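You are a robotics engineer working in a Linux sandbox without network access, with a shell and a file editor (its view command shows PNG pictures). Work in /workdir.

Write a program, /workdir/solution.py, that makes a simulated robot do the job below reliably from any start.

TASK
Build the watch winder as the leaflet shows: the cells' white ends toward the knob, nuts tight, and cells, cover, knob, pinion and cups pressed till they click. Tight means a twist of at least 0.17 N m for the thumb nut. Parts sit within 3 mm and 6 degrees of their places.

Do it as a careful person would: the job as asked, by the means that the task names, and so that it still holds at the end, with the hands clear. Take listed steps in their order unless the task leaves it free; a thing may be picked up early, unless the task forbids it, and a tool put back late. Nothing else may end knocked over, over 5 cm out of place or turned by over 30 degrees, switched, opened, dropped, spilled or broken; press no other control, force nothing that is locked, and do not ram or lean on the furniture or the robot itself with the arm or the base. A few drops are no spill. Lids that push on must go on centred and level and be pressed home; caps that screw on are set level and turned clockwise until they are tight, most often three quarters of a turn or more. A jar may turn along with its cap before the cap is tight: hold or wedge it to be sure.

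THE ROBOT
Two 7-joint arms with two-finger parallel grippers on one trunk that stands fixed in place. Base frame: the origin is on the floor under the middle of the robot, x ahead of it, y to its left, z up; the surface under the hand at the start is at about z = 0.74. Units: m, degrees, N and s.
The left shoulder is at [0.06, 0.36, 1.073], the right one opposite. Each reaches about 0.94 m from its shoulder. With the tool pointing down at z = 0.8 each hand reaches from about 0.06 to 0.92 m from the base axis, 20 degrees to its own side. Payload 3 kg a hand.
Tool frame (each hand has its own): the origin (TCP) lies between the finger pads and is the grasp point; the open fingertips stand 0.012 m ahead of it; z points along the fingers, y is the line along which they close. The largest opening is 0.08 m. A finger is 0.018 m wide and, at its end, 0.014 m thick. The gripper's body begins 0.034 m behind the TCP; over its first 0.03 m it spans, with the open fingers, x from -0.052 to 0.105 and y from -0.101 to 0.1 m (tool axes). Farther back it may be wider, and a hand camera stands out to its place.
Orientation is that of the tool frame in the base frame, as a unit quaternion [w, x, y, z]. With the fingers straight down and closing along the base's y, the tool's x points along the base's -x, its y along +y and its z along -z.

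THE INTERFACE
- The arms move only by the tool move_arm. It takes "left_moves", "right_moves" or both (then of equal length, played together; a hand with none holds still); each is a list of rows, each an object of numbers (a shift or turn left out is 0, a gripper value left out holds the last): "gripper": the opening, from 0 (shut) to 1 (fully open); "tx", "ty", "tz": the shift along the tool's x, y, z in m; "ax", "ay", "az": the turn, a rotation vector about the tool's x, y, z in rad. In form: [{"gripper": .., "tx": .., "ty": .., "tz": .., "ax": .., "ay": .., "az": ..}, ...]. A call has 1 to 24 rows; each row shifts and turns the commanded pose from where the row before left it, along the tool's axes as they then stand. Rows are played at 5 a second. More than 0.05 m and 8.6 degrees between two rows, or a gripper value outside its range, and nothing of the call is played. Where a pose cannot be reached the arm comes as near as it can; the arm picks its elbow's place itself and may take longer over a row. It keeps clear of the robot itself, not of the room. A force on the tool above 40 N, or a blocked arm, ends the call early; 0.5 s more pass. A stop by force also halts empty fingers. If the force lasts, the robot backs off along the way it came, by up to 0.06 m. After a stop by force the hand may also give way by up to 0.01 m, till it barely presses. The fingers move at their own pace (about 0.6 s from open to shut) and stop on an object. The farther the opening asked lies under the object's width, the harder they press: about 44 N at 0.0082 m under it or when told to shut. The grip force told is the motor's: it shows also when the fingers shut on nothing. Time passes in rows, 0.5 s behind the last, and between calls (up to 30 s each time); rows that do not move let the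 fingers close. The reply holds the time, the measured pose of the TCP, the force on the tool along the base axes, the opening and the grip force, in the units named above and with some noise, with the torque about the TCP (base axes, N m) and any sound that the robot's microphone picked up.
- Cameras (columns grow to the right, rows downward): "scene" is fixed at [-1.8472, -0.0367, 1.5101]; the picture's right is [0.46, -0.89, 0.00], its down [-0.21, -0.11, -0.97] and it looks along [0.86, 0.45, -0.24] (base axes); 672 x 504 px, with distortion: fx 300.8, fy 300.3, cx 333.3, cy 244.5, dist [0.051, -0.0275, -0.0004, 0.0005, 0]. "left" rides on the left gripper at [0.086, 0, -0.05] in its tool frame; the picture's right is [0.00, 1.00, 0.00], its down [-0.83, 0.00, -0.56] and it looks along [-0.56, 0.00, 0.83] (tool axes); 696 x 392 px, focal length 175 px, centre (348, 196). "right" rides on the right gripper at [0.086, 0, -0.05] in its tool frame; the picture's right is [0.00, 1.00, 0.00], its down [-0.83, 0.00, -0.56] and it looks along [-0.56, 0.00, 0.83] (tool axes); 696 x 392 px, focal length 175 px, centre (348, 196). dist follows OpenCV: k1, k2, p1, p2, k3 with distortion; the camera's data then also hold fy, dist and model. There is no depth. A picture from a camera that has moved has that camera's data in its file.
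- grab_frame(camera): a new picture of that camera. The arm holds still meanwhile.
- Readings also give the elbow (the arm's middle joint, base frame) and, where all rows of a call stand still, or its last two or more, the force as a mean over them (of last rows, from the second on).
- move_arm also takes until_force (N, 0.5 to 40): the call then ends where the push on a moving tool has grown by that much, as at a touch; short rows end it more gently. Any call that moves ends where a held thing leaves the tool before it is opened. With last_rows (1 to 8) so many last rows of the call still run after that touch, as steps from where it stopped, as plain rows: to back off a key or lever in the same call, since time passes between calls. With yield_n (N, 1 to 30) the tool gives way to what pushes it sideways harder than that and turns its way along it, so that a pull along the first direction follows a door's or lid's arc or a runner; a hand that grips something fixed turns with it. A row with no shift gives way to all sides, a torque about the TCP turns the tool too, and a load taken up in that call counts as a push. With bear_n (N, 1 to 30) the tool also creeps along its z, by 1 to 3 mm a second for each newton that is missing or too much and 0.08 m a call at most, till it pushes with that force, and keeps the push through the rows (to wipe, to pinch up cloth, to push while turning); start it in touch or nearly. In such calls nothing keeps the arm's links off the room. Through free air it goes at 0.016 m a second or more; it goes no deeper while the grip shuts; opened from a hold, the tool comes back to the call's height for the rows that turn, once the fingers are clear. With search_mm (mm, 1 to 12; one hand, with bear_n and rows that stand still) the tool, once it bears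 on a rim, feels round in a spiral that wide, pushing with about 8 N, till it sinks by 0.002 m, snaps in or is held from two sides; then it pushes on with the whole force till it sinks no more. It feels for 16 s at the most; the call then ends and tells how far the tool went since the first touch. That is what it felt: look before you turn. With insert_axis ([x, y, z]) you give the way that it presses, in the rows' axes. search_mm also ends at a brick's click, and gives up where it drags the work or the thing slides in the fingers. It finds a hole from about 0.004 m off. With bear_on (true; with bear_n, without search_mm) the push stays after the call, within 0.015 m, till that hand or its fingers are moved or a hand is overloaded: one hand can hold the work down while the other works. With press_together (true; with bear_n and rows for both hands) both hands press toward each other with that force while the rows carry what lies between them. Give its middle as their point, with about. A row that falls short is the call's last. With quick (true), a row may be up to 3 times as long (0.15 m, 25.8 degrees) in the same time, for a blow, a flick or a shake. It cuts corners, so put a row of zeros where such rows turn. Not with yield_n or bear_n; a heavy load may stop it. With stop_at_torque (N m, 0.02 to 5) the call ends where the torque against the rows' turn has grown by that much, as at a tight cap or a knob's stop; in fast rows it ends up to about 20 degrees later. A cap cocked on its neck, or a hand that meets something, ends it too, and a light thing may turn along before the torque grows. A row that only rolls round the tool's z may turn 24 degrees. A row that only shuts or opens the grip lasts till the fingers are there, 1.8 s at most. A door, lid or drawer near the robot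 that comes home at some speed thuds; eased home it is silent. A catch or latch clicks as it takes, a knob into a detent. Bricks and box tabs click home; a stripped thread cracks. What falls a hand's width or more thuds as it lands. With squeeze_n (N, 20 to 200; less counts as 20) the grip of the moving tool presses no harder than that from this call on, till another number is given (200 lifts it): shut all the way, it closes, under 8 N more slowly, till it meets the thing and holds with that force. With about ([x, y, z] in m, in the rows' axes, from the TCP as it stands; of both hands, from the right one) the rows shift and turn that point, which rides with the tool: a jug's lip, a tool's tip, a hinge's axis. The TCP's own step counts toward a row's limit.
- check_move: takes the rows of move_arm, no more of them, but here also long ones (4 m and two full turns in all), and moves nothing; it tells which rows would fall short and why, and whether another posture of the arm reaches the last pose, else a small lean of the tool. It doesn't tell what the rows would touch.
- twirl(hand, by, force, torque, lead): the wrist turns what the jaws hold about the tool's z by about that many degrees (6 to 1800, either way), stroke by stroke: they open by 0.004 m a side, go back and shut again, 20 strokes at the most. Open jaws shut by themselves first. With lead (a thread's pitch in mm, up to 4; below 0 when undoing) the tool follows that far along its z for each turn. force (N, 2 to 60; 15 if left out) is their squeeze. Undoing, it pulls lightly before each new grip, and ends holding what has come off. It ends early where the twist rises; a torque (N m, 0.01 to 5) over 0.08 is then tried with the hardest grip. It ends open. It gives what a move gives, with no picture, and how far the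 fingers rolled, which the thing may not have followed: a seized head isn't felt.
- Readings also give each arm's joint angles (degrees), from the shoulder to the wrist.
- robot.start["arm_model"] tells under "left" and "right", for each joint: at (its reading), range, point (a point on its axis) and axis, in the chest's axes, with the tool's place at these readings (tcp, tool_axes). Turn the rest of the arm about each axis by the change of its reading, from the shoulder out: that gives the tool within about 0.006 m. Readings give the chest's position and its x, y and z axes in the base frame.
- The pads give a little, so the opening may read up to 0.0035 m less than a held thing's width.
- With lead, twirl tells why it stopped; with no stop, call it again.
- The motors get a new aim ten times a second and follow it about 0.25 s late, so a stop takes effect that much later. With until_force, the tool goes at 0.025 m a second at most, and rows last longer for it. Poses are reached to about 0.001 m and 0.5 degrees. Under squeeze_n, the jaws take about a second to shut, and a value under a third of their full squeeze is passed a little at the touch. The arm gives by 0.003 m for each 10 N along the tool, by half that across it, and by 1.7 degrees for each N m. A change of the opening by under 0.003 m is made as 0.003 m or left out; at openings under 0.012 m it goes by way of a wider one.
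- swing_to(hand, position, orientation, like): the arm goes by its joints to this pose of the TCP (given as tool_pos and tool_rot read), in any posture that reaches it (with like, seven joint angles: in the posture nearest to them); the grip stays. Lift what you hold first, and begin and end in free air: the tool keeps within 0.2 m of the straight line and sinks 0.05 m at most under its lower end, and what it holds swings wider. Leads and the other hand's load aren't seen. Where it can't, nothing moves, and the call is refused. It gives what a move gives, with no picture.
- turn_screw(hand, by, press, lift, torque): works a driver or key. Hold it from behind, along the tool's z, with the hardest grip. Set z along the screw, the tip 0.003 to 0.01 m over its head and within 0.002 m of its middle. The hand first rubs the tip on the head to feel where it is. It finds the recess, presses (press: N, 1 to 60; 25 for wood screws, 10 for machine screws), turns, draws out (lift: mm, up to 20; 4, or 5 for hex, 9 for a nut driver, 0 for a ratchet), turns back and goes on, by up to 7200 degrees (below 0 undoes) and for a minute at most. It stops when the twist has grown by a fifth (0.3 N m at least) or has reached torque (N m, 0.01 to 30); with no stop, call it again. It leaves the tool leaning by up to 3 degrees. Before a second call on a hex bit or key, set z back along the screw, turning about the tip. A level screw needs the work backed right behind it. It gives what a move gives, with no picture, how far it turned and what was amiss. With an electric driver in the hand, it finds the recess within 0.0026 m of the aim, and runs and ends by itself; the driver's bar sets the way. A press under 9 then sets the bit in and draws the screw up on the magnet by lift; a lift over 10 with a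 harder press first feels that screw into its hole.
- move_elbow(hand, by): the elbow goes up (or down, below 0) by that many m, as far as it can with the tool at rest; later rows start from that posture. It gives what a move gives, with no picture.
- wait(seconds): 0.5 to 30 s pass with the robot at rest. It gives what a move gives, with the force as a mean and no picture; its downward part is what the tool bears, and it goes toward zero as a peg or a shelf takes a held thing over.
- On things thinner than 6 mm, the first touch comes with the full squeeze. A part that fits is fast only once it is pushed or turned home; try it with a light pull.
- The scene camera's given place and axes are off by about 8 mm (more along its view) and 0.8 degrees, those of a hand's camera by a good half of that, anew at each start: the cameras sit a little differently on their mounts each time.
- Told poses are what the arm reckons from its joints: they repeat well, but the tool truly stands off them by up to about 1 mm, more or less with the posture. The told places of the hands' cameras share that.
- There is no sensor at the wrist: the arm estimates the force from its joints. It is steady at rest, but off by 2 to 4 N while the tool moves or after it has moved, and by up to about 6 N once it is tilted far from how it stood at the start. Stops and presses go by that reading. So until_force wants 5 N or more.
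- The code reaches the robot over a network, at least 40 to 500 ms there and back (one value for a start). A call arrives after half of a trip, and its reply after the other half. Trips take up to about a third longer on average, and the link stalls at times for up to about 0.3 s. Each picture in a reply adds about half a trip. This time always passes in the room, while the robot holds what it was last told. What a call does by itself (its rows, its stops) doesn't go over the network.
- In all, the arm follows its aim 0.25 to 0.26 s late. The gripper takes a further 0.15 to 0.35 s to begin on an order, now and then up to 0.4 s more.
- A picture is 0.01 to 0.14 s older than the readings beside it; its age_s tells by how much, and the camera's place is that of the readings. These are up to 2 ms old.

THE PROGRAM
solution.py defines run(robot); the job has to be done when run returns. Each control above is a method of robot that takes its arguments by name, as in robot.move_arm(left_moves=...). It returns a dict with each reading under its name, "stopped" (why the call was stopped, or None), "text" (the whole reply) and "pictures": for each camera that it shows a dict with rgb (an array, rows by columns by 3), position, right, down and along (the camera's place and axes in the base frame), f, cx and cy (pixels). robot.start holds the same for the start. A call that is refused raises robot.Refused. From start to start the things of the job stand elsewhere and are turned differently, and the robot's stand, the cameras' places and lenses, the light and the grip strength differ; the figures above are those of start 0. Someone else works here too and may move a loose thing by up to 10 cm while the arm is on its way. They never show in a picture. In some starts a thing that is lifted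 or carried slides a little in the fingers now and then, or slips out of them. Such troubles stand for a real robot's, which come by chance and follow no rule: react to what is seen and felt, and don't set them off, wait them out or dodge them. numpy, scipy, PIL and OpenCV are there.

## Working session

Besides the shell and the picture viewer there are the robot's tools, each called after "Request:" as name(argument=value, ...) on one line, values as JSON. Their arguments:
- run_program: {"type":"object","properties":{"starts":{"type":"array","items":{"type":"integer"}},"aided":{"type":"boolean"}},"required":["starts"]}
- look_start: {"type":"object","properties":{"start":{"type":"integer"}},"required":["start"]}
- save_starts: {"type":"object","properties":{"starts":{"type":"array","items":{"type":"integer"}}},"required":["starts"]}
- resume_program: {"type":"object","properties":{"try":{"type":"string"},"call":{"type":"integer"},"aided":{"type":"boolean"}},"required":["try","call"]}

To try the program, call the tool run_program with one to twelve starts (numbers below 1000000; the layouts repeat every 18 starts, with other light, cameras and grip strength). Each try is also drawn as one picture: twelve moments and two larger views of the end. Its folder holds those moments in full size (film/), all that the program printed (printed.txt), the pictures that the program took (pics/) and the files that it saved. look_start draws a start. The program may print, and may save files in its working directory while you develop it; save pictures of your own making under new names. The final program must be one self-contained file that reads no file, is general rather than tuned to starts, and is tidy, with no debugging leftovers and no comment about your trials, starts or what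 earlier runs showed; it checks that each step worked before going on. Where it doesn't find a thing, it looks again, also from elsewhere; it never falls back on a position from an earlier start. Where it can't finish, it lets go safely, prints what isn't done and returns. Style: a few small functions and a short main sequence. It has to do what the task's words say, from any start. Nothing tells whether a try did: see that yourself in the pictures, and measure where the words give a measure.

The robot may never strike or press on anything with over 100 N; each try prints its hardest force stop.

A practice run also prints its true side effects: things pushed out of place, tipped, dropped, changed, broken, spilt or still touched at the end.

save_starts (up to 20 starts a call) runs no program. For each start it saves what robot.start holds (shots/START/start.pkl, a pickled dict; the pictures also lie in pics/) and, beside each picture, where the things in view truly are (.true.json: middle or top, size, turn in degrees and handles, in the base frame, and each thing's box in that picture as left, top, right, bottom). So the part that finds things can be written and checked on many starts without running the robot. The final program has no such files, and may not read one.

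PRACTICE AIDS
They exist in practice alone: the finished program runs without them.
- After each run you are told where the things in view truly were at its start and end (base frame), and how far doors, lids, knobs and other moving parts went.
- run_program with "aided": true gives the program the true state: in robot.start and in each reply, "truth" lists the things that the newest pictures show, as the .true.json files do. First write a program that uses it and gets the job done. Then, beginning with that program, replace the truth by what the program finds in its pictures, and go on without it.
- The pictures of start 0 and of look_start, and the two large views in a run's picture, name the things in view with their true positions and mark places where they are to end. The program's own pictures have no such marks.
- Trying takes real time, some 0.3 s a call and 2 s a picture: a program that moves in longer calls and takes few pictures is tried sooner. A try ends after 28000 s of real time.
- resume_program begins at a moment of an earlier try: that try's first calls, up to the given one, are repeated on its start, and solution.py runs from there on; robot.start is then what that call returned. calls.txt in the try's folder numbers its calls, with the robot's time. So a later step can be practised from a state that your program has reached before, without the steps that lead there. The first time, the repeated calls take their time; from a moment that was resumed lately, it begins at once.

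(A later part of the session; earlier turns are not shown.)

```bash
cd /workdir; cat src/a_geometry.py src/b_parts.py
```

```text
"""Builds the watch winder in the order of its leaflet, guided by the hand cameras, force and sound."""
import itertools
from copy import copy
from dataclasses import dataclass
from functools import lru_cache

import cv2
import numpy as np
from numpy.lib.stride_tricks import sliding_window_view
from scipy.ndimage import median_filter
from scipy.spatial import cKDTree
from scipy.spatial.transform import Rotation
from scipy.stats import siegelslopes

MM = 0.001
TABLE = 0.74
DOWN = np.diag([-1.0, 1.0, -1.0])


class Trouble(Exception):
    """A step did not work."""


# ---------------------------------------------------------------- poses and solids

def pose(position=(0, 0, 0), yaw=0.0, turn=None):
    """A 4 x 4 pose from a position and a yaw in degrees, or a rotation matrix."""
    result = np.eye(4)
    result[:3, :3] = Rotation.from_euler("z", yaw, degrees=True).as_matrix() if turn is None else turn
    result[:3, 3] = position
    return result


def carry(frame, points):
    return np.asarray(points) @ frame[:3, :3].T + frame[:3, 3]


def yaw_of(frame):
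    return np.degrees(np.arctan2(frame[1, 0] - frame[0, 1], frame[0, 0] + frame[1, 1]))


def raised(frame, height):
    return pose((0, 0, height)) @ frame


def at_height(frame, height):
    return raised(frame, height - frame[2, 3])


def levelled(frame):
    return pose(frame[:3, 3], yaw_of(frame))


def apart(first, second):
    """The level distance between two poses."""
    return np.linalg.norm((first - second)[:2, 3])


def alike(first, second, turn=0.1):
    """Whether two poses are within a few mm and a turn (rad) of each other."""
    return apart(first, second) < 6 * MM and abs(first - second).max() < turn


def wrap(angle, period=360):
    return (angle + period / 2) % period - period / 2


def unit(vectors):
    return vectors / np.maximum(np.linalg.norm(vectors, axis=-1, keepdims=True), 1e-12)


class Solid:
    """A convex solid between two rings of corners (mm), with points along its edges.

    `edges` says which of them a camera can make out: l(ow ring), h(igh ring), s(ides).
    """

    def __init__(self, low, high, edges="lhs"):
        low, high = np.array(low, float) * MM, np.array(high, float) * MM
        self.corners = np.vstack([low, high])
        along = np.roll(low, -1, 0) - low
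        top = unit(np.cross(along[0], along[1]))
        sides = unit(np.cross(along, high - low))
        self.normals = np.vstack([sides, -top, top])
        self.offsets = (self.normals * np.vstack([low, low[0], high[0]])).sum(1)
        rows = []
        for i in range(len(low)):
            lines = {"l": (low[i - 1], low[i], -top, True), "h": (high[i - 1], high[i], top, True),
                     "s": (low[i], high[i], sides[i], len(low) < 8)}
            for start, end, face, sharp in (lines[key] for key in edges):
                count = int(np.clip(np.linalg.norm(end - start) / (2 * MM), 1, 60))
                rows += [[*(start + (end - start) * (k + 0.5) / count), *unit(end - start), *sides[i - 1], *face, sharp]
                         for k in range(count)]
        self.edges = np.array(rows).reshape(-1, 13)
        self.cloud, self.wires = np.vstack([self.corners.mean(0), self.wire_frame(10 * MM)]), self.wire_frame(1.5 * MM)

    def wire_frame(self, spacing):
        low, high = np.split(self.corners, 2)
        lines = zip([*low, *high, *low], [*np.roll(low, 1, 0), *np.roll(high, 1, 0), *high])
        return np.vstack([np.linspace(a, b, int(np.linalg.norm(b - a) / spacing) + 1, False) for a, b in lines])

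    def moved(self, frame, edges="lhs"):
        return Solid(*np.split(carry(frame, self.corners) / MM, 2), edges)

    def holds(self, points, margin):
        return (points @ self.normals.T < self.offsets + margin).all(-1)

    def hides(self, points, eye, margin):
        """Whether the lines from the points to the eye pass through the solid."""
        gap = self.offsets + margin - points @ self.normals.T
        rate = (eye - points) @ self.normals.T
        reach = gap / np.where(abs(rate) < 1e-12, 1e-12, rate)
        enter = np.where(rate < 0, reach, 0).max(1)
        leave = np.where(rate >= 0, reach, 1).min(1)
        return enter < leave


def box(length, width, z0, z1, x=0, y=0, edges="lhs"):
    ring = [(x + a * length / 2, y + b * width / 2) for a, b in ((1, -1), (1, 1), (-1, 1), (-1, -1))]
    return Solid([(*c, z0) for c in ring], [(*c, z1) for c in ring], edges)


def circle(diameter):
    angles = np.linspace(0, 2 * np.pi, 40 if diameter > 20 else 24, endpoint=False)
    return np.stack([np.cos(angles), np.sin(angles)], 1) * diameter / 2


def disc(diameter, z0, z1, x=0, y=0, edges="lhs"):
    ring = circle(diameter) + (x, y)
    return Solid([(*c, z0) for c in ring], [(*c, z1) for c in ring], edges)


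def mark(diameter, z, x=0, y=0):
    """The rim of a hole or dial in a top face."""
    return disc(diameter, z - 0.01, z, x, y, "h")


def bore(diameter):
    """The rim of a hole in the underside."""
    return disc(diameter, 0, 0.01, edges="l")


def rod(diameter, x0, x1):
    """A cylinder that lies along x."""
    ring = circle(diameter) + (0, diameter / 2)
    return Solid([(x0, *c) for c in ring], [(x1, *c) for c in ring])


# ---------------------------------------------------------------- the things of the job

@dataclass(eq=False)
class Kind:
    """A shape, its colours from above, the turn after which it repeats (0: round) and the TCP's height in a grasp."""

    name: str
    solids: list
    patches: list = ()
    period: int = 0
    grip: float = 0
    shiny: bool = False
    tilt: float = 0

    def __post_init__(self):
        self.upright, self.turn, self.postures = self, np.eye(4), [self]
        self.edges = np.vstack([solid.edges for solid in self.solids])
        self.corners = np.vstack([solid.corners for solid in self.solids])
        self.cloud = np.vstack([solid.cloud for solid in self.solids])
        self.wires = np.vstack([solid.wires for solid in self.solids])
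        self.size = np.linalg.norm(self.corners, axis=1).max()
        self.height = self.corners[:, 2].max()
        self.stress = np.float32([1, 1, 0.1 if self.shiny else 0.5])
        self.middle = (self.corners.min(0) + self.corners.max(0)) / 2
        self.long, self.tall = np.ptp(self.corners[:, :2]) > 0.1, self.height > 0.1
        self.round = bool(self.patches) and len(self.patches[0][1].corners) > 8 and self.tilt % 180 == 0

    def width(self, axis):
        """The width that fingers meet when they close along the axis."""
        return np.ptp(np.vstack([s.corners for s in self.solids if s.corners[:, 2].max() > (self.grip - 12) * MM]) @ axis)


@dataclass(eq=False)
class Thing:
    kind: Kind
    pose: np.ndarray
    halo: float = -0.15 * MM  # how far beyond its faces it counts as hiding others

    @property
    def place(self):
        return self.pose[:3, 3]

    @property
    def perched(self):
        """Whether it lies on or against something else than it was laid out on."""
        return self.kind is not BRIDGE and (self.place[2] > TABLE + 2 * MM or self.pose[2, 2] < 0.998)

    def hides(self, points, eye):
        inverse = np.linalg.inv(self.pose)
        points, eye = carry(inverse, points), carry(inverse, eye)
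        hidden = np.zeros(len(points), bool)
        if (np.linalg.norm(np.cross(unit(eye - points), eye), axis=1) < self.kind.size).any():
            for solid in self.kind.solids:
                hidden |= solid.hides(points, eye, self.halo)
        return hidden

    def touches(self, other, margin):
        if np.linalg.norm(self.place - other.place) > self.kind.size + other.kind.size + margin:
            return False
        for outer, inner in ((self, other), (other, self)):
            points = carry(np.linalg.inv(outer.pose) @ inner.pose, inner.kind.cloud)
            points = points[np.linalg.norm(points, axis=1) < outer.kind.size + margin]
            if len(points) and any(solid.holds(points, margin).any() for solid in outer.kind.solids):
                return True
        return False


@lru_cache
def hand_shape(opening):
    """The gripper in the tool's frame, at an opening in whole mm."""
    solids = [HOUSING.solids[0]]
    for side in (1, -1):
        rings = [[(x * wide, side * opening / 2 + (side + y) * thick / 2, z) for x, y in ((1, -1), (1, 1), (-1, 1), (-1, -1))]
                 for wide, thick, z in ((13, 30, -34), (10, 15, 13))]
        solids.append(Solid(*rings, edges=""))
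    return Kind("hand", solids)


def add_toppled(kind, *tilts, roll=0, yaw=0, period=360, colour=None):
    """Adds the ways in which a kind lies after tipping about x, each with its origin under its widest part."""
    for tilt in tilts:
        turn = pose(turn=Rotation.from_euler("xzx", (roll, yaw, tilt), degrees=True).as_matrix())
        corners, waist = carry(turn, kind.corners), carry(turn, (0, 0, min(kind.solids[0].corners[-1, 2] - 2 * MM, 14.5 * MM)))
        turn[:3, 3] = -(corners[:, 0].min() + corners[:, 0].max()) / 2, -waist[1], -corners[:, 2].min()
        grip = max(15, (waist[2] + turn[2, 3]) / MM, np.ptp(corners[:, 2]) / MM - 29)
        lying = Kind(kind.name, [solid.moved(turn) for solid in kind.solids], [(colour or paint, solid.moved(turn)) for paint, solid in kind.patches],
                     kind.period if tilt == 180 else period, grip, kind.shiny, tilt)
        lying.upright, lying.turn = kind, turn
        kind.postures.append(lying)


def in_posture(thing):
    """The same thing, described by that of its postures to which it lies nearest."""
    kind = thing.kind.upright
    rolls = range(0, 360, 2 if kind is CELL else 180 if kind in (BRIDGE, SPACER) else 360)
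    twins = Rotation.from_euler("xz", list(itertools.product(rolls, range(0, 360, 2 if kind.round else kind.period))), degrees=True).as_matrix()
    frame = thing.pose @ thing.kind.turn
    levelness = frame[2, :3] @ twins @ np.transpose([posture.turn[2, :3] for posture in kind.postures])
    levelness -= 1e-3 * abs(frame[2, :3] @ twins[:, :, :1])
    twin, posture = np.unravel_index(levelness.round(5).argmax(), levelness.shape)
    twin, posture = twins[twin], kind.postures[posture]
    return Thing(posture, frame @ pose(kind.middle - twin @ kind.middle, turn=twin) @ np.linalg.inv(posture.turn))


def settled(kind, place):
    """How a thing that is let go on the table in this pose comes to rest."""
    thing = in_posture(Thing(kind, place))
    return Thing(thing.kind, at_height(levelled(thing.pose), TABLE))


def mirrored(make):
    return [make(side) for side in (1, -1)]


# Colours beside the table's, as logarithms: red over green, green over blue, lightness.
DARK, BLACK, STEEL, CREAM = (0.15, 0.1, -0.9), (0.1, 0.1, -1.2), (0.14, 0.11, 0.15), (0.17, 0.18, 0.3)
GOLD, BROWN, WOOD, WINE = (0.35, 0.82, -0.15), (0.48, 0.34, -0.53), (0.4, 0.48, -0.1), (0.68, 0.04, -0.86)
RED, GREEN, BLUE, CUSHION = (0.95, 0.27, -0.3), (-0.38, 0.4, -0.36), (0.0, -0.15, -0.25), (0.21, 0.27, 0.15)

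CAMERA_PROFILE = (-53, -100), (-53, -46), (-43, -33), (72, -33), (104, -55), (107, -100)
HOUSING = Kind("gripper and camera", [box(70, 210, -100, -33, edges=""),
                                      Solid(*[[(x, y, z) for x, z in CAMERA_PROFILE] for y in (-27, 27)], edges="")])
BASE = Kind("base", [box(223.9, 110, 3.7, 21.7),
                     *mirrored(lambda s: disc(6, 22, 70, 98 * s, 20, "")),
                     *mirrored(lambda s: disc(14, 22, 36, 52 * s, 20, "")),
                     *mirrored(lambda s: disc(6, 36, 58, 52 * s, 20, "")),
                     *mirrored(lambda s: disc(6, 22, 45, 17.5 * s, 20, "")),
                     *mirrored(lambda s: box(4, 21, 22, 36, 57 * s, -38, "")),
                     box(6, 21, 22, 36, 0, -38, ""), box(110, 21, 22, 24, 0, -38, ""), disc(6, 22, 32, 86, -38, "")],
            [(DARK, box(224, 110, 0, 22)), ((0.1, 0.1, -0.2), box(116, 21, 0, 22, 0, -38))], 360, 24)
SHOULDERS = mirrored(lambda s: mark(14, 36, 52 * s, 20))
FITTINGS = Kind("fittings of the base", [*SHOULDERS, box(21, 25, 21.6, 21.7, 0, 20, "h"), box(118, 21, 22, 24, 0, -38, "h"),
                                         *mirrored(lambda s: box(4, 21, 22, 36, 57 * s, -38, "h"))])
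BASE_IN_DETAIL = Kind("base", [*BASE.solids, *SHOULDERS, *mirrored(lambda s: mark(5, 70, 98 * s, 20)),
                               *mirrored(lambda s: mark(6, 58, 52 * s, 20))])
CELL = Kind("cell", [rod(13.7, -24.5, 12.5), rod(13.7, 12.5, 24.3)],
            [(GREEN, box(49, 14, 0, 8)), (CREAM, box(12, 14, 0, 14, 18.5))], 360, 13)
COVER = Kind("cover", [box(124.8, 28.3, 0, 20.3), box(119, 22.5, 0, 0.01, edges="l")], [(BROWN, box(125, 28, 0, 20))], 180, 20)
KNOB = Kind("knob", [disc(24, 0, 14, edges="lh"), disc(21.5, 14, 16, edges="h"), bore(7)], [(STEEL, disc(23, 0, 16))], 0, 18, shiny=True)
MOTOR = Kind("motor", [box(20, 24, 0, 21.5, edges=""), box(20, 24, 21.5, 25, edges="h"), disc(3, 25, 38, edges="")],
             [(STEEL, box(20, 24, 0, 25)), (RED, box(20, 24, 21.5, 25))], 180, 30)
PINION = Kind("pinion", [disc(16.4, 0, 8), disc(12, 8, 14, edges="hs"), mark(3, 14), bore(3)], [(RED, disc(16, 0, 10))], 0, 13.5)
SMALL_GEAR = Kind("small gear", [disc(20, 0, 5), disc(12, 5, 13, edges="hs"), mark(4, 13), bore(4)],
                  [(CREAM, disc(18, 0, 9)), ((0.15, 0.15, -0.2), mark(4, 13))], 0, 19)
LARGE_GEAR = Kind("large gear", [disc(48.6, 0, 5), disc(15.3, 5, 23, edges="s"), disc(9.6, 23, 32, edges="hs")],
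                  [(GOLD, disc(48, 0, 5))], 0, 22)
SPACER = Kind("spacer", [disc(16, 0, 29), mark(7.7, 29), bore(7.7)], [(STEEL, disc(16, 0, 29)), (BLACK, mark(7.7, 29))], 0, 27)
BRIDGE = Kind("bridge", [box(215.8, 31.7, 0, 6), box(60.4, 18.4, 5.99, 6, edges="h"),
                         *mirrored(lambda s: mark(7.4, 6, 98 * s)), *mirrored(lambda s: mark(17.7, 6, 52 * s))],
              [(GOLD, box(216, 32, 0, 20)), (BROWN, box(60, 18, 0, 6))], 180, 13)
NUT = Kind("thumb nut", [disc(23.8, 4, 13), disc(12, 0, 4, edges="l"), mark(6.2, 13), bore(6.2)],
           [(GOLD, disc(24, 0, 13)), (DARK, mark(6, 13))], 0, 14)
CUP = Kind("cup", [disc(57.8, 2, 27), mark(53, 27)], [(WINE, disc(58, 0, 20))], 0, 24)
WATCH = [disc(51.7, 0, 23, edges="ls"), disc(46, 23, 25, edges="h"), disc(38, 26, 37, edges="h"), mark(34.4, 37)]
GOLD_WATCH = Kind("gold watch", WATCH, [((0.2, 0.35, 0.05), disc(50, 0, 33)), (CREAM, disc(33, 0, 33))], 360, 30)
SILVER_WATCH = Kind("silver watch", WATCH, [((0.17, 0.18, 0), disc(50, 0, 35)), (BLUE, disc(33, 0, 35))], 360, 30)
CELL_REST = Kind("cell rest", [box(132, 28, 0, 7.8), *[box(6, 4, 7.8, 13, x, y, "") for x in (-56, -18, 18, 56) for y in (-9.7, 9.7)]],
                 [(WOOD, box(132, 28, 0, 8))], 180)
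BRIDGE_REST = Kind("bridge rest", [box(162, 50, 0, 5), *mirrored(lambda s: box(14, 58, 0, 14, 72 * s))], [(WOOD, box(162, 52, 0, 6))], 180)
LEAFLET = Kind("leaflet", [Solid([(193, -226, 0), (193, 226, 0), (-3, 226, 0), (-3, -226, 0)],
                                 [(97, -226, 265), (97, 226, 265), (93, 226, 265), (93, -226, 265)])])
WATCHES = GOLD_WATCH, SILVER_WATCH
for part, tilts in ((KNOB, (90, 180)), (MOTOR, (90,)), (PINION, (103, 180, 90)), (SMALL_GEAR, (112, 180)), (LARGE_GEAR, (123,)),
                    (NUT, (90, 180)), (CUP, (90, 180))):
    add_toppled(part, *tilts)
for part in WATCHES:
    add_toppled(part, 90, 116, 180, colour=CUSHION)
add_toppled(SPACER, 90, period=180)
add_toppled(MOTOR, 90, yaw=90)
add_toppled(COVER, 90, 180, yaw=90)
add_toppled(COVER, 180, roll=90, yaw=90)
add_toppled(COVER, 180, roll=-90, yaw=90)
PARTS = [BRIDGE, COVER, CUP, LARGE_GEAR, GOLD_WATCH, SILVER_WATCH, CELL, MOTOR, NUT, PINION, SPACER, SMALL_GEAR, KNOB]


@dataclass(eq=False)
class Seat:
    """A part's place on the base (mm) and, as heights over that place, where its guide begins and where it first bears."""

    kind: Kind
    place: tuple
    guide: float
    stop: float = 0
    click: float = 0  # where a fingertip presses it till it clicks

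    def on(self, base):
        return base @ pose(np.array(self.place) * MM)


SEATS = [*mirrored(lambda s: Seat(CELL, (29 * s, -38, 25), 10, 5.5, 14)),
         Seat(KNOB, (86, -38, 22), 10, 1.3, 16), Seat(COVER, (0, -38, 22), 15, 1.3, 21),
         Seat(MOTOR, (0, 20, 8), 14), Seat(PINION, (0, 20, 35), 11, 1.3, 14),
         *mirrored(lambda s: Seat(SMALL_GEAR, (17.5 * s, 20, 36), 9.5)),
         *mirrored(lambda s: Seat(LARGE_GEAR, (52 * s, 20, 36), 22.5)),
         *mirrored(lambda s: Seat(SPACER, (98 * s, 20, 22), 47.5)),
         Seat(BRIDGE, (0, 20, 51), 19),
         *mirrored(lambda s: Seat(NUT, (98 * s, 20, 57), 13, 6)),
         *mirrored(lambda s: Seat(CUP, (52 * s, 20, 59), 9, 1.3, 12)),
         Seat(GOLD_WATCH, (-52, 20, 71), 15), Seat(SILVER_WATCH, (52, 20, 71), 15)]
```

```bash
cd /workdir; cat src/d_arm.py src/e_bench.py
```

```text
# ---------------------------------------------------------------- the arms

def hand_pose(position, yaw, lean=(0, 0, 0)):
    """The tool pointing down at a yaw, then leaned by a rotation vector in degrees."""
    return pose(position, turn=Rotation.from_rotvec(lean, degrees=True).as_matrix() @ pose(yaw=yaw)[:3, :3] @ DOWN)


def lean_of(tool):
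    axis = np.cross([0, 0, -1], tool[:3, 2])
    return unit(axis) * np.degrees(np.arctan2(np.linalg.norm(axis), -tool[2, 2]))


class Arm:
    """An arm with its gripper, its camera and the grasp in which it holds something."""

    def __init__(self, robot, name, side):
        self.robot, self.name, self.side = robot, name, side
        self.shoulder = np.array([0.06, 0.36 * side, 1.073])
        self.parking = hand_pose((0.35, 0.55 * side, 1.05), 0)
        self.mount, self.grasp, self.handled, self.clicked, self.stuck = np.eye(4), None, None, False, False
        self.read(robot.start)

    def read(self, reply):
        w, x, y, z = reply[f"{self.name}_tool_rot"]
        self.tool = pose(reply[f"{self.name}_tool_pos"], turn=Rotation.from_quat([x, y, z, w]).as_matrix())
        self.opening, self.text = reply[f"{self.name}_grip_width"], reply.get("text", "")
        self.askew = abs(reply[f"{self.name}_joint angles"][2]) > 60 or abs(reply[f"{self.name}_joint angles"][4]) > 120
        self.clicked |= "snap" in self.text

    def call(self, control, **arguments):
        """Runs one of the robot's controls; tells whether nothing stopped the arm."""
        try:
            reply = control(**arguments)
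        except self.robot.Refused as refusal:
            raise Trouble(f"the robot refused: {refusal}") from refusal
        self.read(reply)
        if self.grasp and ("left the tool" in self.text or self.opening < 3 * MM):
            self.handled, self.grasp = self.grasp.load, None
            raise Trouble(f"the {self.handled.kind.name} slipped out of the fingers")
        return not reply["stopped"]

    def easy_yaw(self, point):
        """The tool's yaw over a point with the last joint in the middle of its range."""
        return np.degrees(np.arctan2(point[1] - self.shoulder[1], point[0] - self.shoulder[0])) - 45 * self.side

    def wrist_turn(self, tool):
        return wrap(yaw_of(tool[:3, :3] @ DOWN) - self.easy_yaw(tool[:3, 3]))

    def strain(self, tool):
        """How near a pose is to the limits of the wrist's turn and bend, the stretch and the way across the body; 1 is at them."""
        flange = tool[:3, 3] - 0.2104 * tool[:3, 2] - self.shoulder
        across, along = np.linalg.norm(np.cross(flange, tool[:3, 2])) - 0.088, flange @ tool[:3, 2]
        stretch = np.hypot(across, along)
        bend = np.degrees(np.arctan2(across, along) - np.arccos(min((stretch ** 2 + 0.0476) / (0.7856 * stretch), 1))) - 12
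        turn = abs(self.wrist_turn(tool)) + 0.5 * np.linalg.norm(lean_of(tool))
        inward = unit((self.shoulder - tool[:3, 3])[:2]) @ tool[:2, 2]
        return np.maximum([turn / 152, (30 - bend) / 56, inward / 0.38, abs(stretch - 0.468) / 0.24, -self.side * tool[1, 3] / 0.26], 0)

    def path(self, start, target, step):
        """Poses on the straight way to the target, turning the way that the wrist allows."""
        ends = np.array([[*end[:3, 3], self.wrist_turn(end) + self.easy_yaw(end[:3, 3]), *lean_of(end)] for end in (start, target)])
        change = ends[1] - ends[0]
        count = int(max(np.linalg.norm(change[:3]) / step, (abs(change[3]) + np.linalg.norm(change[4:])) / 8)) + 1
        return [hand_pose(state[:3], state[3], state[4:]) for state in np.linspace(*ends, count + 1)]

    def play(self, rows, **options):
        return self.call(self.robot.move_arm, **{f"{self.name}_moves": rows}, **options)

    def follow(self, stops, step=0.04, opening=None, **options):
        poses, rows = [self.tool], []
        for stop in stops:
            poses += self.path(poses[-1], stop, step)[1:]
        for before, after in zip(poses, poses[1:]):
            shift = np.linalg.inv(before) @ after
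            values = [*shift[:3, 3], *Rotation.from_matrix(shift[:3, :3]).as_rotvec()]
            rows.append(dict(zip(("tx", "ty", "tz", "ax", "ay", "az"), map(float, values))))
        if opening is not None:
            rows[0]["gripper"] = opening / 0.08
        return all(self.play(rows[first:first + 24], **options) for first in range(0, len(rows), 24))

    def move(self, target, step=0.04, **options):
        return self.follow([target], step, **options)

    def is_at(self, target, slack):
        return abs(self.tool - target)[:3, 3].max() < slack and abs(self.tool - target).max() < 0.05

    def go(self, target, step=0.04):
        """A move through free air, which has to arrive."""
        if not (self.is_at(target, 3 * MM) or self.move(target, step) and self.is_at(target, 8 * MM)):
            self.stuck = True
            raise Trouble(f"the {self.name} arm did not get where it was sent")

    def straighten(self):
        """Brings elbow and wrist back to their usual posture, at a place where the tool hardly has to swing for it."""
        ready, self.stuck = hand_pose(self.shoulder + (0.545, 0, 0), 0), False
        self.move(at_height(self.tool, max(self.tool[2, 3], TABLE + 0.2)))
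        self.move(raised(ready, -0.04))
        self.call(self.robot.move_elbow, hand=self.name, by=0.3)
        self.call(self.robot.swing_to, hand=self.name, position=ready[:3, 3].tolist(), orientation=[0, 0, 1, 0], like=[0, 0, 0, 118, 0, 62, 0])

    def settle(self, target):
        """Corrects what the joints leave over at the target."""
        for _ in range(5):
            error = abs(self.tool - target)
            if (error[:3, 3] < (0.25 * MM, 0.25 * MM, 0.7 * MM)).all() and error.max() < 0.003 or not self.move(target):
                break

    def sink(self, *stops):
        """Goes down slowly where something unseen might be met; a touch ends it."""
        self.follow(stops, step=5 * MM, until_force=8)
        if self.tool[2, 3] > stops[-1][2, 3] + 2.5 * MM:
            raise Trouble(f"the {self.name} hand met something on its way down")

    def press(self, goal, force=6):
        """Goes down toward the goal till something bears with the force; returns the height that is left."""
        self.move(raised(goal, -(1 + force * 0.6) * MM), step=2 * MM, until_force=force)
        return self.tool[2, 3] - goal[2, 3]

    def wiggle(self, goal, search=3):
        """Feels round for the way into a hole; returns the height that is left."""
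        self.play([{}] * 6, bear_n=8, search_mm=search)
        return self.tool[2, 3] - goal[2, 3]

    def grip(self, opening):
        self.play([{"gripper": opening / 0.08}], squeeze_n=200)

    def lift(self, height=0.03):
        target = raised(self.tool, height)
        if not self.move(target, step=10 * MM):
            self.go(target, step=4 * MM)

    def let_go(self):
        self.grasp = None
        self.grip(min(self.opening + 7 * MM, 0.08))
        self.lift()

    def look(self):
        return View(self.robot.grab_frame(camera=self.name)["pictures"][self.name], self)


# ---------------------------------------------------------------- the bench and the ways over it

TRAVEL = TABLE + 0.15
BEYOND_DOUBT = 70  # evidence that chance does not give in three close views


class Bench:
    """The arms and what is known of the table and the things on it."""

    def __init__(self, robot):
        self.arms = [Arm(robot, "left", 1), Arm(robot, "right", -1)]
        self.table = self.leaflet = self.base = self.last_grasp = None
        self.rests, self.loose, self.done, self.lost, self.shunned, self.failed = [], [], [], [], [], []
        self.surveys, self.stocked = 0, False

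    def seated(self):
        return [Thing(seat.kind, seat.on(self.base.pose)) for seat in self.done]

    def things(self, but=None):
        return [thing for thing in (self.leaflet, self.base, *self.rests, *self.seated(), *self.loose) if thing and thing is not but]

    def without(self, *things):
        """The bench as it would be with these loose things gone."""
        cleared = copy(self)
        cleared.loose = [thing for thing in self.loose if thing not in things]
        return cleared

    def parts(self, kind):
        return [thing for thing in self.loose if thing.kind.upright is kind]

    def missing(self, kind):
        return sum(seat.kind is kind for seat in SEATS[len(self.done):]) - len(self.parts(kind))

    def claimed(self, but=None):
        """The things that leave no room for another one."""
        return [thing for thing in self.things(but) if thing.kind is not BRIDGE_REST]

    def goal(self, grasp, seat):
        """The tool's pose when a grasped part lies in its seat."""
        return seat.on(self.base.pose) @ grasp.offset

    def loads(self):
        return [Thing(arm.grasp.thing.kind, arm.grasp.load.pose, 2 * MM) for arm in self.arms if arm.grasp]

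    def chart(self, views, *bounds):
        return Chart(views, self.table, [self.leaflet, *self.loads()], *bounds)

    def allows(self, arm, tool, opening=0.08, but=None, limit=1.0, margin=3 * MM):
        """Whether the arm reaches the pose with its hand clear of the table and of all things but one."""
        hand = [Thing(kind, tool) for kind in (hand_shape(round(opening / MM)), HOUSING)]
        fingers, housing = (carry(tool, piece.kind.corners)[:, 2].min() - TABLE for piece in hand)
        return (arm.strain(tool).max() < limit and fingers > -1 * MM and housing > 2.5 * MM
                and not any(piece.touches(thing, margin) for piece in hand for thing in self.things(but)))

    def over(self, arm, tool):
        """The pose raised for crossing the table. A load goes low, so that it cannot fall far, and rises near the base."""
        if not arm.grasp:
            return at_height(tool, max(tool[2, 3], TRAVEL))
        points = carry(tool, np.vstack([carry(np.linalg.inv(arm.grasp.offset), arm.grasp.thing.kind.cloud), HOUSING.cloud]))
        top = max(thing.place[2] + thing.kind.height for thing in (self.base, *self.seated()))
        floor = np.interp(np.linalg.norm((points - self.base.place)[:, :2], axis=1) - BASE.size, (0, 0.06), (top + 0.016, TABLE + 0.05))
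        return raised(tool, max(0, (floor - points[:, 2]).max()))

    def travel(self, arm, target, opening=None):
        """Takes the hand up, across and down to the target, with the other arm out of the way."""
        for other in self.arms:
            if other is not arm and target is not arm.parking and apart(other.tool, other.parking) > 0.02:
                self.travel(other, other.parking)
        if arm.stuck or arm.askew and not arm.grasp:
            arm.straighten()
        arm.go(self.over(arm, arm.tool))
        for detour in ([], [pose((0.55 - tool[0, 3], 0, 0)) @ tool for tool in (arm.tool, target)]):
            stops = [at_height(arm.tool, TABLE) if arm.grasp else arm.tool, *detour, target]
            way = [self.over(arm, tool) for start, end in zip(stops, stops[1:]) for tool in arm.path(start, end, 0.04)[1:]]
            if all(self.allows(arm, tool, limit=1.03) for tool in way[:-1]):
                break
        if not arm.follow(way, 0.022 if arm.grasp else 0.048, opening):
            raise Trouble(f"the {arm.name} arm met something on its way")
        arm.go(way[-1])
        if target[2, 3] < way[-1][2, 3] - 5 * MM:
            arm.sink(target)
        arm.go(target)

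    def park(self):
        for arm in self.arms:
            self.travel(arm, arm.parking)


# ---------------------------------------------------------------- looking round

def look_from(bench, arm, tools):
    views = []
    for tool in tools:
        if bench.allows(arm, tool, margin=15 * MM):
            bench.travel(arm, bench.over(arm, tool), opening=0.08)
            if tool[2, 3] < TRAVEL:
                arm.move(tool, step=5 * MM, until_force=8)
            views.append(arm.look())
    return views


def sweep(bench, arm, rows):
    """Views of the arm's half of the table, leaning back for its near edge; each survey takes them from other places."""
    shift = (0, 0.05, -0.04)[bench.surveys % 3]
    return look_from(bench, arm, [hand_pose((x, (y + shift) * arm.side, TABLE + 0.19), 0, (0, 15 * (x < 0.5), 0))
                                  for k, x in enumerate(rows) for y in (0.42, 0.14)[::(-1) ** k]])


def calibrate(bench, arm, marks):
    """Fits the camera's mount to views of large things from several sides."""
    outward = np.append((bench.base.place - arm.shoulder)[:2], 0)
    stretch, outward = min(np.linalg.norm(outward), 0.74), unit(outward)
    yaw, lean = arm.easy_yaw(bench.base.place) + 45 * arm.side, 20 * np.cross((0, 0, 1), outward)
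    plans = [[at_height(hand_pose(arm.shoulder + outward * (stretch - back - more), yaw + turn, lean * leaned), TRAVEL)
              for more, turn, leaned in ((0, -90, 0), (0, 0, 0), (0, 90, 0), (0.08, 0, 0), (0.05, 0, 1))]
             for back in np.arange(0, 0.3, 0.02)]
    views = look_from(bench, arm, max(plans, key=lambda tools: sum(bench.allows(arm, tool, margin=15 * MM) for tool in tools)))
    if len(views) < 3:
        raise Trouble(f"the {arm.name} camera gets too few views of the base")
    for reaches in ((16, 12, 8), (10, 6, 4), (8, 5, 3), (5, 3, 2, 1.5)):
        agreement = refine(marks, views, (5, 5, 0, 0, 0, 3), marks, reaches, mount_play=(5, 5, 5, 1, 1, 1))
    if agreement < 0.4:
        arm.mount = np.eye(4)
        raise Trouble(f"the {arm.name} camera's pictures do not agree")


def locate_base(bench, views):
    """Measures the base anew, and searches the same views for it if it seems to have been moved; returns by how much."""
    trials, blockers = [Thing(BASE_IN_DETAIL, bench.base.pose)], [*bench.seated(), *bench.loose, *bench.loads()]
    ratings = [measure(trials[0], views, blockers, (8, 4, 2, 1.5))]
    if ratings[0] < 0.5:
        for found in bench.chart(views).find(BASE, [bench.leaflet], 1, least=0.08):
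            trials.append(Thing(BASE_IN_DETAIL, found.pose @ pose(yaw=180 * (found.pose[:3, 0] @ bench.base.pose[:3, 0] < 0))))
            ratings.append(measure(trials[1], views, bench.loads()) - 0.05)
    if max(ratings) < 0.35:
        raise Trouble("the base is not where it was")
    before, bench.base.pose = bench.base.pose, trials[np.argmax(ratings)].pose
    return apart(before, bench.base.pose)


def guess(bench, views, kind, *bounds):
    """Ratings and fits of a kind wherever the views show no known thing, the best first."""
    known = bench.claimed() if kind is BRIDGE else bench.things()
    return sorted(Chart(views, bench.table, known, *bounds).guesses(kind, known), key=lambda pair: -pair[0]) if views else []


def guess_any_pose(bench, views, thing):
    """Ratings and fits of a part that may lie on or against other things near its supposed place."""
    kind, known = thing.kind.upright, bench.things()
    chart = Chart(views, None, (), thing.place[:2] - 0.07, thing.place[:2] + 0.07)
    for trial in tumble(chart, kind.postures[-1] if kind is MOTOR else kind, known):
        refine([trial], views, (3, 3, 3, 8, 8, 5), known, (4, 3, 2, 1.5))
        if rests_among(trial, known):
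            yield evidence_in_clutter(trial, views, known), in_posture(trial)


def around(thing, reach):
    return thing.place[:2] - thing.kind.size - reach, thing.place[:2] + thing.kind.size + reach


def look_round(bench, thing):
    """Close views of a thing from three sides."""
    arm = min(bench.arms, key=lambda arm: arm.strain(hand_pose(thing.place, arm.easy_yaw(thing.place))).max())
    inward, views = unit((arm.shoulder - thing.place) * (1, 1, 0)), []
    heights = (0.11, 0.14, 0.17) if apart(thing.pose, bench.base.pose) < BASE.size else (0.07, 0.11, 0.16)
    for turn in np.array((-100, 0, 100)) + 20 * (bench.surveys % 3 - 1):
        tools = [at_height(hand_pose(thing.place + inward * back, arm.easy_yaw(thing.place) + turn), TABLE + height)
                 for height in heights for back in (0, 0.04, 0.08, 0.12)]
        views += look_from(bench, arm, [tool for tool in tools if bench.allows(arm, tool, margin=15 * MM)][:1])
    return views


def inspect(bench, places):
    """Looks closely for a part at up to four of the places, till it is seen beyond doubt, and notes how it lies."""
    tried, fits = [], [(0, None)]
    for thing in places:
        if len(tried) < 4 and all(apart(thing.pose, other.pose) > 0.04 for other in tried) and max(fit[0] for fit in fits) < BEYOND_DOUBT:
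            tried.append(thing)
            views = look_round(bench, thing)
            bench.loose = [other for other in bench.loose if other is not thing]
            fits += guess(bench, views, thing.kind.upright, *around(thing, 0.045))
            if views and max(fit[0] for fit in fits) < BEYOND_DOUBT:
                fits += guess_any_pose(bench, views, thing)
    bench.loose += filter(None, [max(fits, key=lambda fit: fit[0])[1]])


def recover(bench, views, kind):
    """Seeks a missing part where such a one was last handled, and then where the views make it likeliest."""
    bench.lost += [arm.handled for arm in bench.arms if arm.handled and arm.handled not in bench.loose + bench.lost]
    places = [thing for thing in bench.lost[::-1] if thing.kind.upright is kind]
    inspect(bench, places[:2] + [part for _, part in guess(bench, views, kind)])


def take_stock(bench, views, kinds):
    """Finds the table, the leaflet, the base, the bridge, the rests and the parts of the given kinds afresh."""
    bench.table, bench.leaflet = Chart(views, high=(1.2, 0.64)).table()
    chart = bench.chart(views)
    found = chart.find(BASE, [bench.leaflet], 1, least=0.08)
    if not found:
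        raise Trouble("the base is not to be seen")
    bench.base, bench.loose = found[0], chart.find(BRIDGE, [bench.leaflet, *found], 1)
    turn_to_front(bench.base, views)
    bench.rests = chart.find(CELL_REST, [bench.leaflet, bench.base, *bench.loose], 1)
    for kind in filter(bench.missing, kinds):
        bench.loose += chart.find(kind, bench.claimed(), bench.missing(kind))
    bench.rests += [Thing(BRIDGE_REST, at_height(bridge.pose, TABLE)) for bridge in bench.parts(BRIDGE)]


def update_stock(bench, views):
    chart = bench.chart(views)
    locate_base(bench, views)
    bench.rests = [rest for rest in bench.rests if rest.kind is BRIDGE_REST]
    for thing in bench.loose + bench.rests:
        track(bench, thing, chart.nearest(thing))
    bench.rests += chart.find(CELL_REST, [bench.leaflet, bench.base, *bench.rests], 1)


def survey(bench):
    """Looks over the whole table: the near half first, which tells where the leaflet stands."""
    bench.surveys += 1
    views = [view for arm in bench.arms for view in sweep(bench, arm, (0.4, 0.58))]
    if not bench.stocked:
        bench.table, bench.leaflet = Chart(views, high=(1.2, 0.64)).table()
    views += [view for arm in bench.arms[::-1] for view in sweep(bench, arm, (0.71, 0.82))]
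    if bench.stocked:
        update_stock(bench, views)
    else:
        take_stock(bench, views, (CUP, LARGE_GEAR))
        for arm in bench.arms:
            calibrate(bench, arm, [bench.base, *bench.loose])
        take_stock(bench, views, PARTS)
        bench.stocked = True
    for kind in PARTS:
        for _ in range(bench.missing(kind)):
            recover(bench, views, kind)


def track(bench, thing, views):
    """Measures a loose thing anew unless it is hidden, and searches round its place if it seems to have been moved."""
    others, trial = [*bench.things(but=thing), *bench.loads()], Thing(thing.kind, thing.pose)
    if sum(len(outline(thing, view, others)[0]) for view in views) < 25:
        return
    agreement = measure(trial, views, others)
    if agreement < 0.5:
        for found in bench.chart(views, *around(thing, 0.125)).find(thing.kind, bench.claimed(but=thing), 1):
            if measure(found, views, others) > agreement + 0.1:
                trial, agreement = found, 1
    if agreement > 0.3:
        thing.pose = pose(trial.place, turn=thing.pose[:3, :3]) if thing.kind.round and not thing.perched else trial.pose


def update_around(bench, view, place):
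    for thing in bench.loose:
        if np.linalg.norm(thing.place - place) < 0.14 and view.frames(view.project(thing.place), 10):
            track(bench, thing, [view])
```

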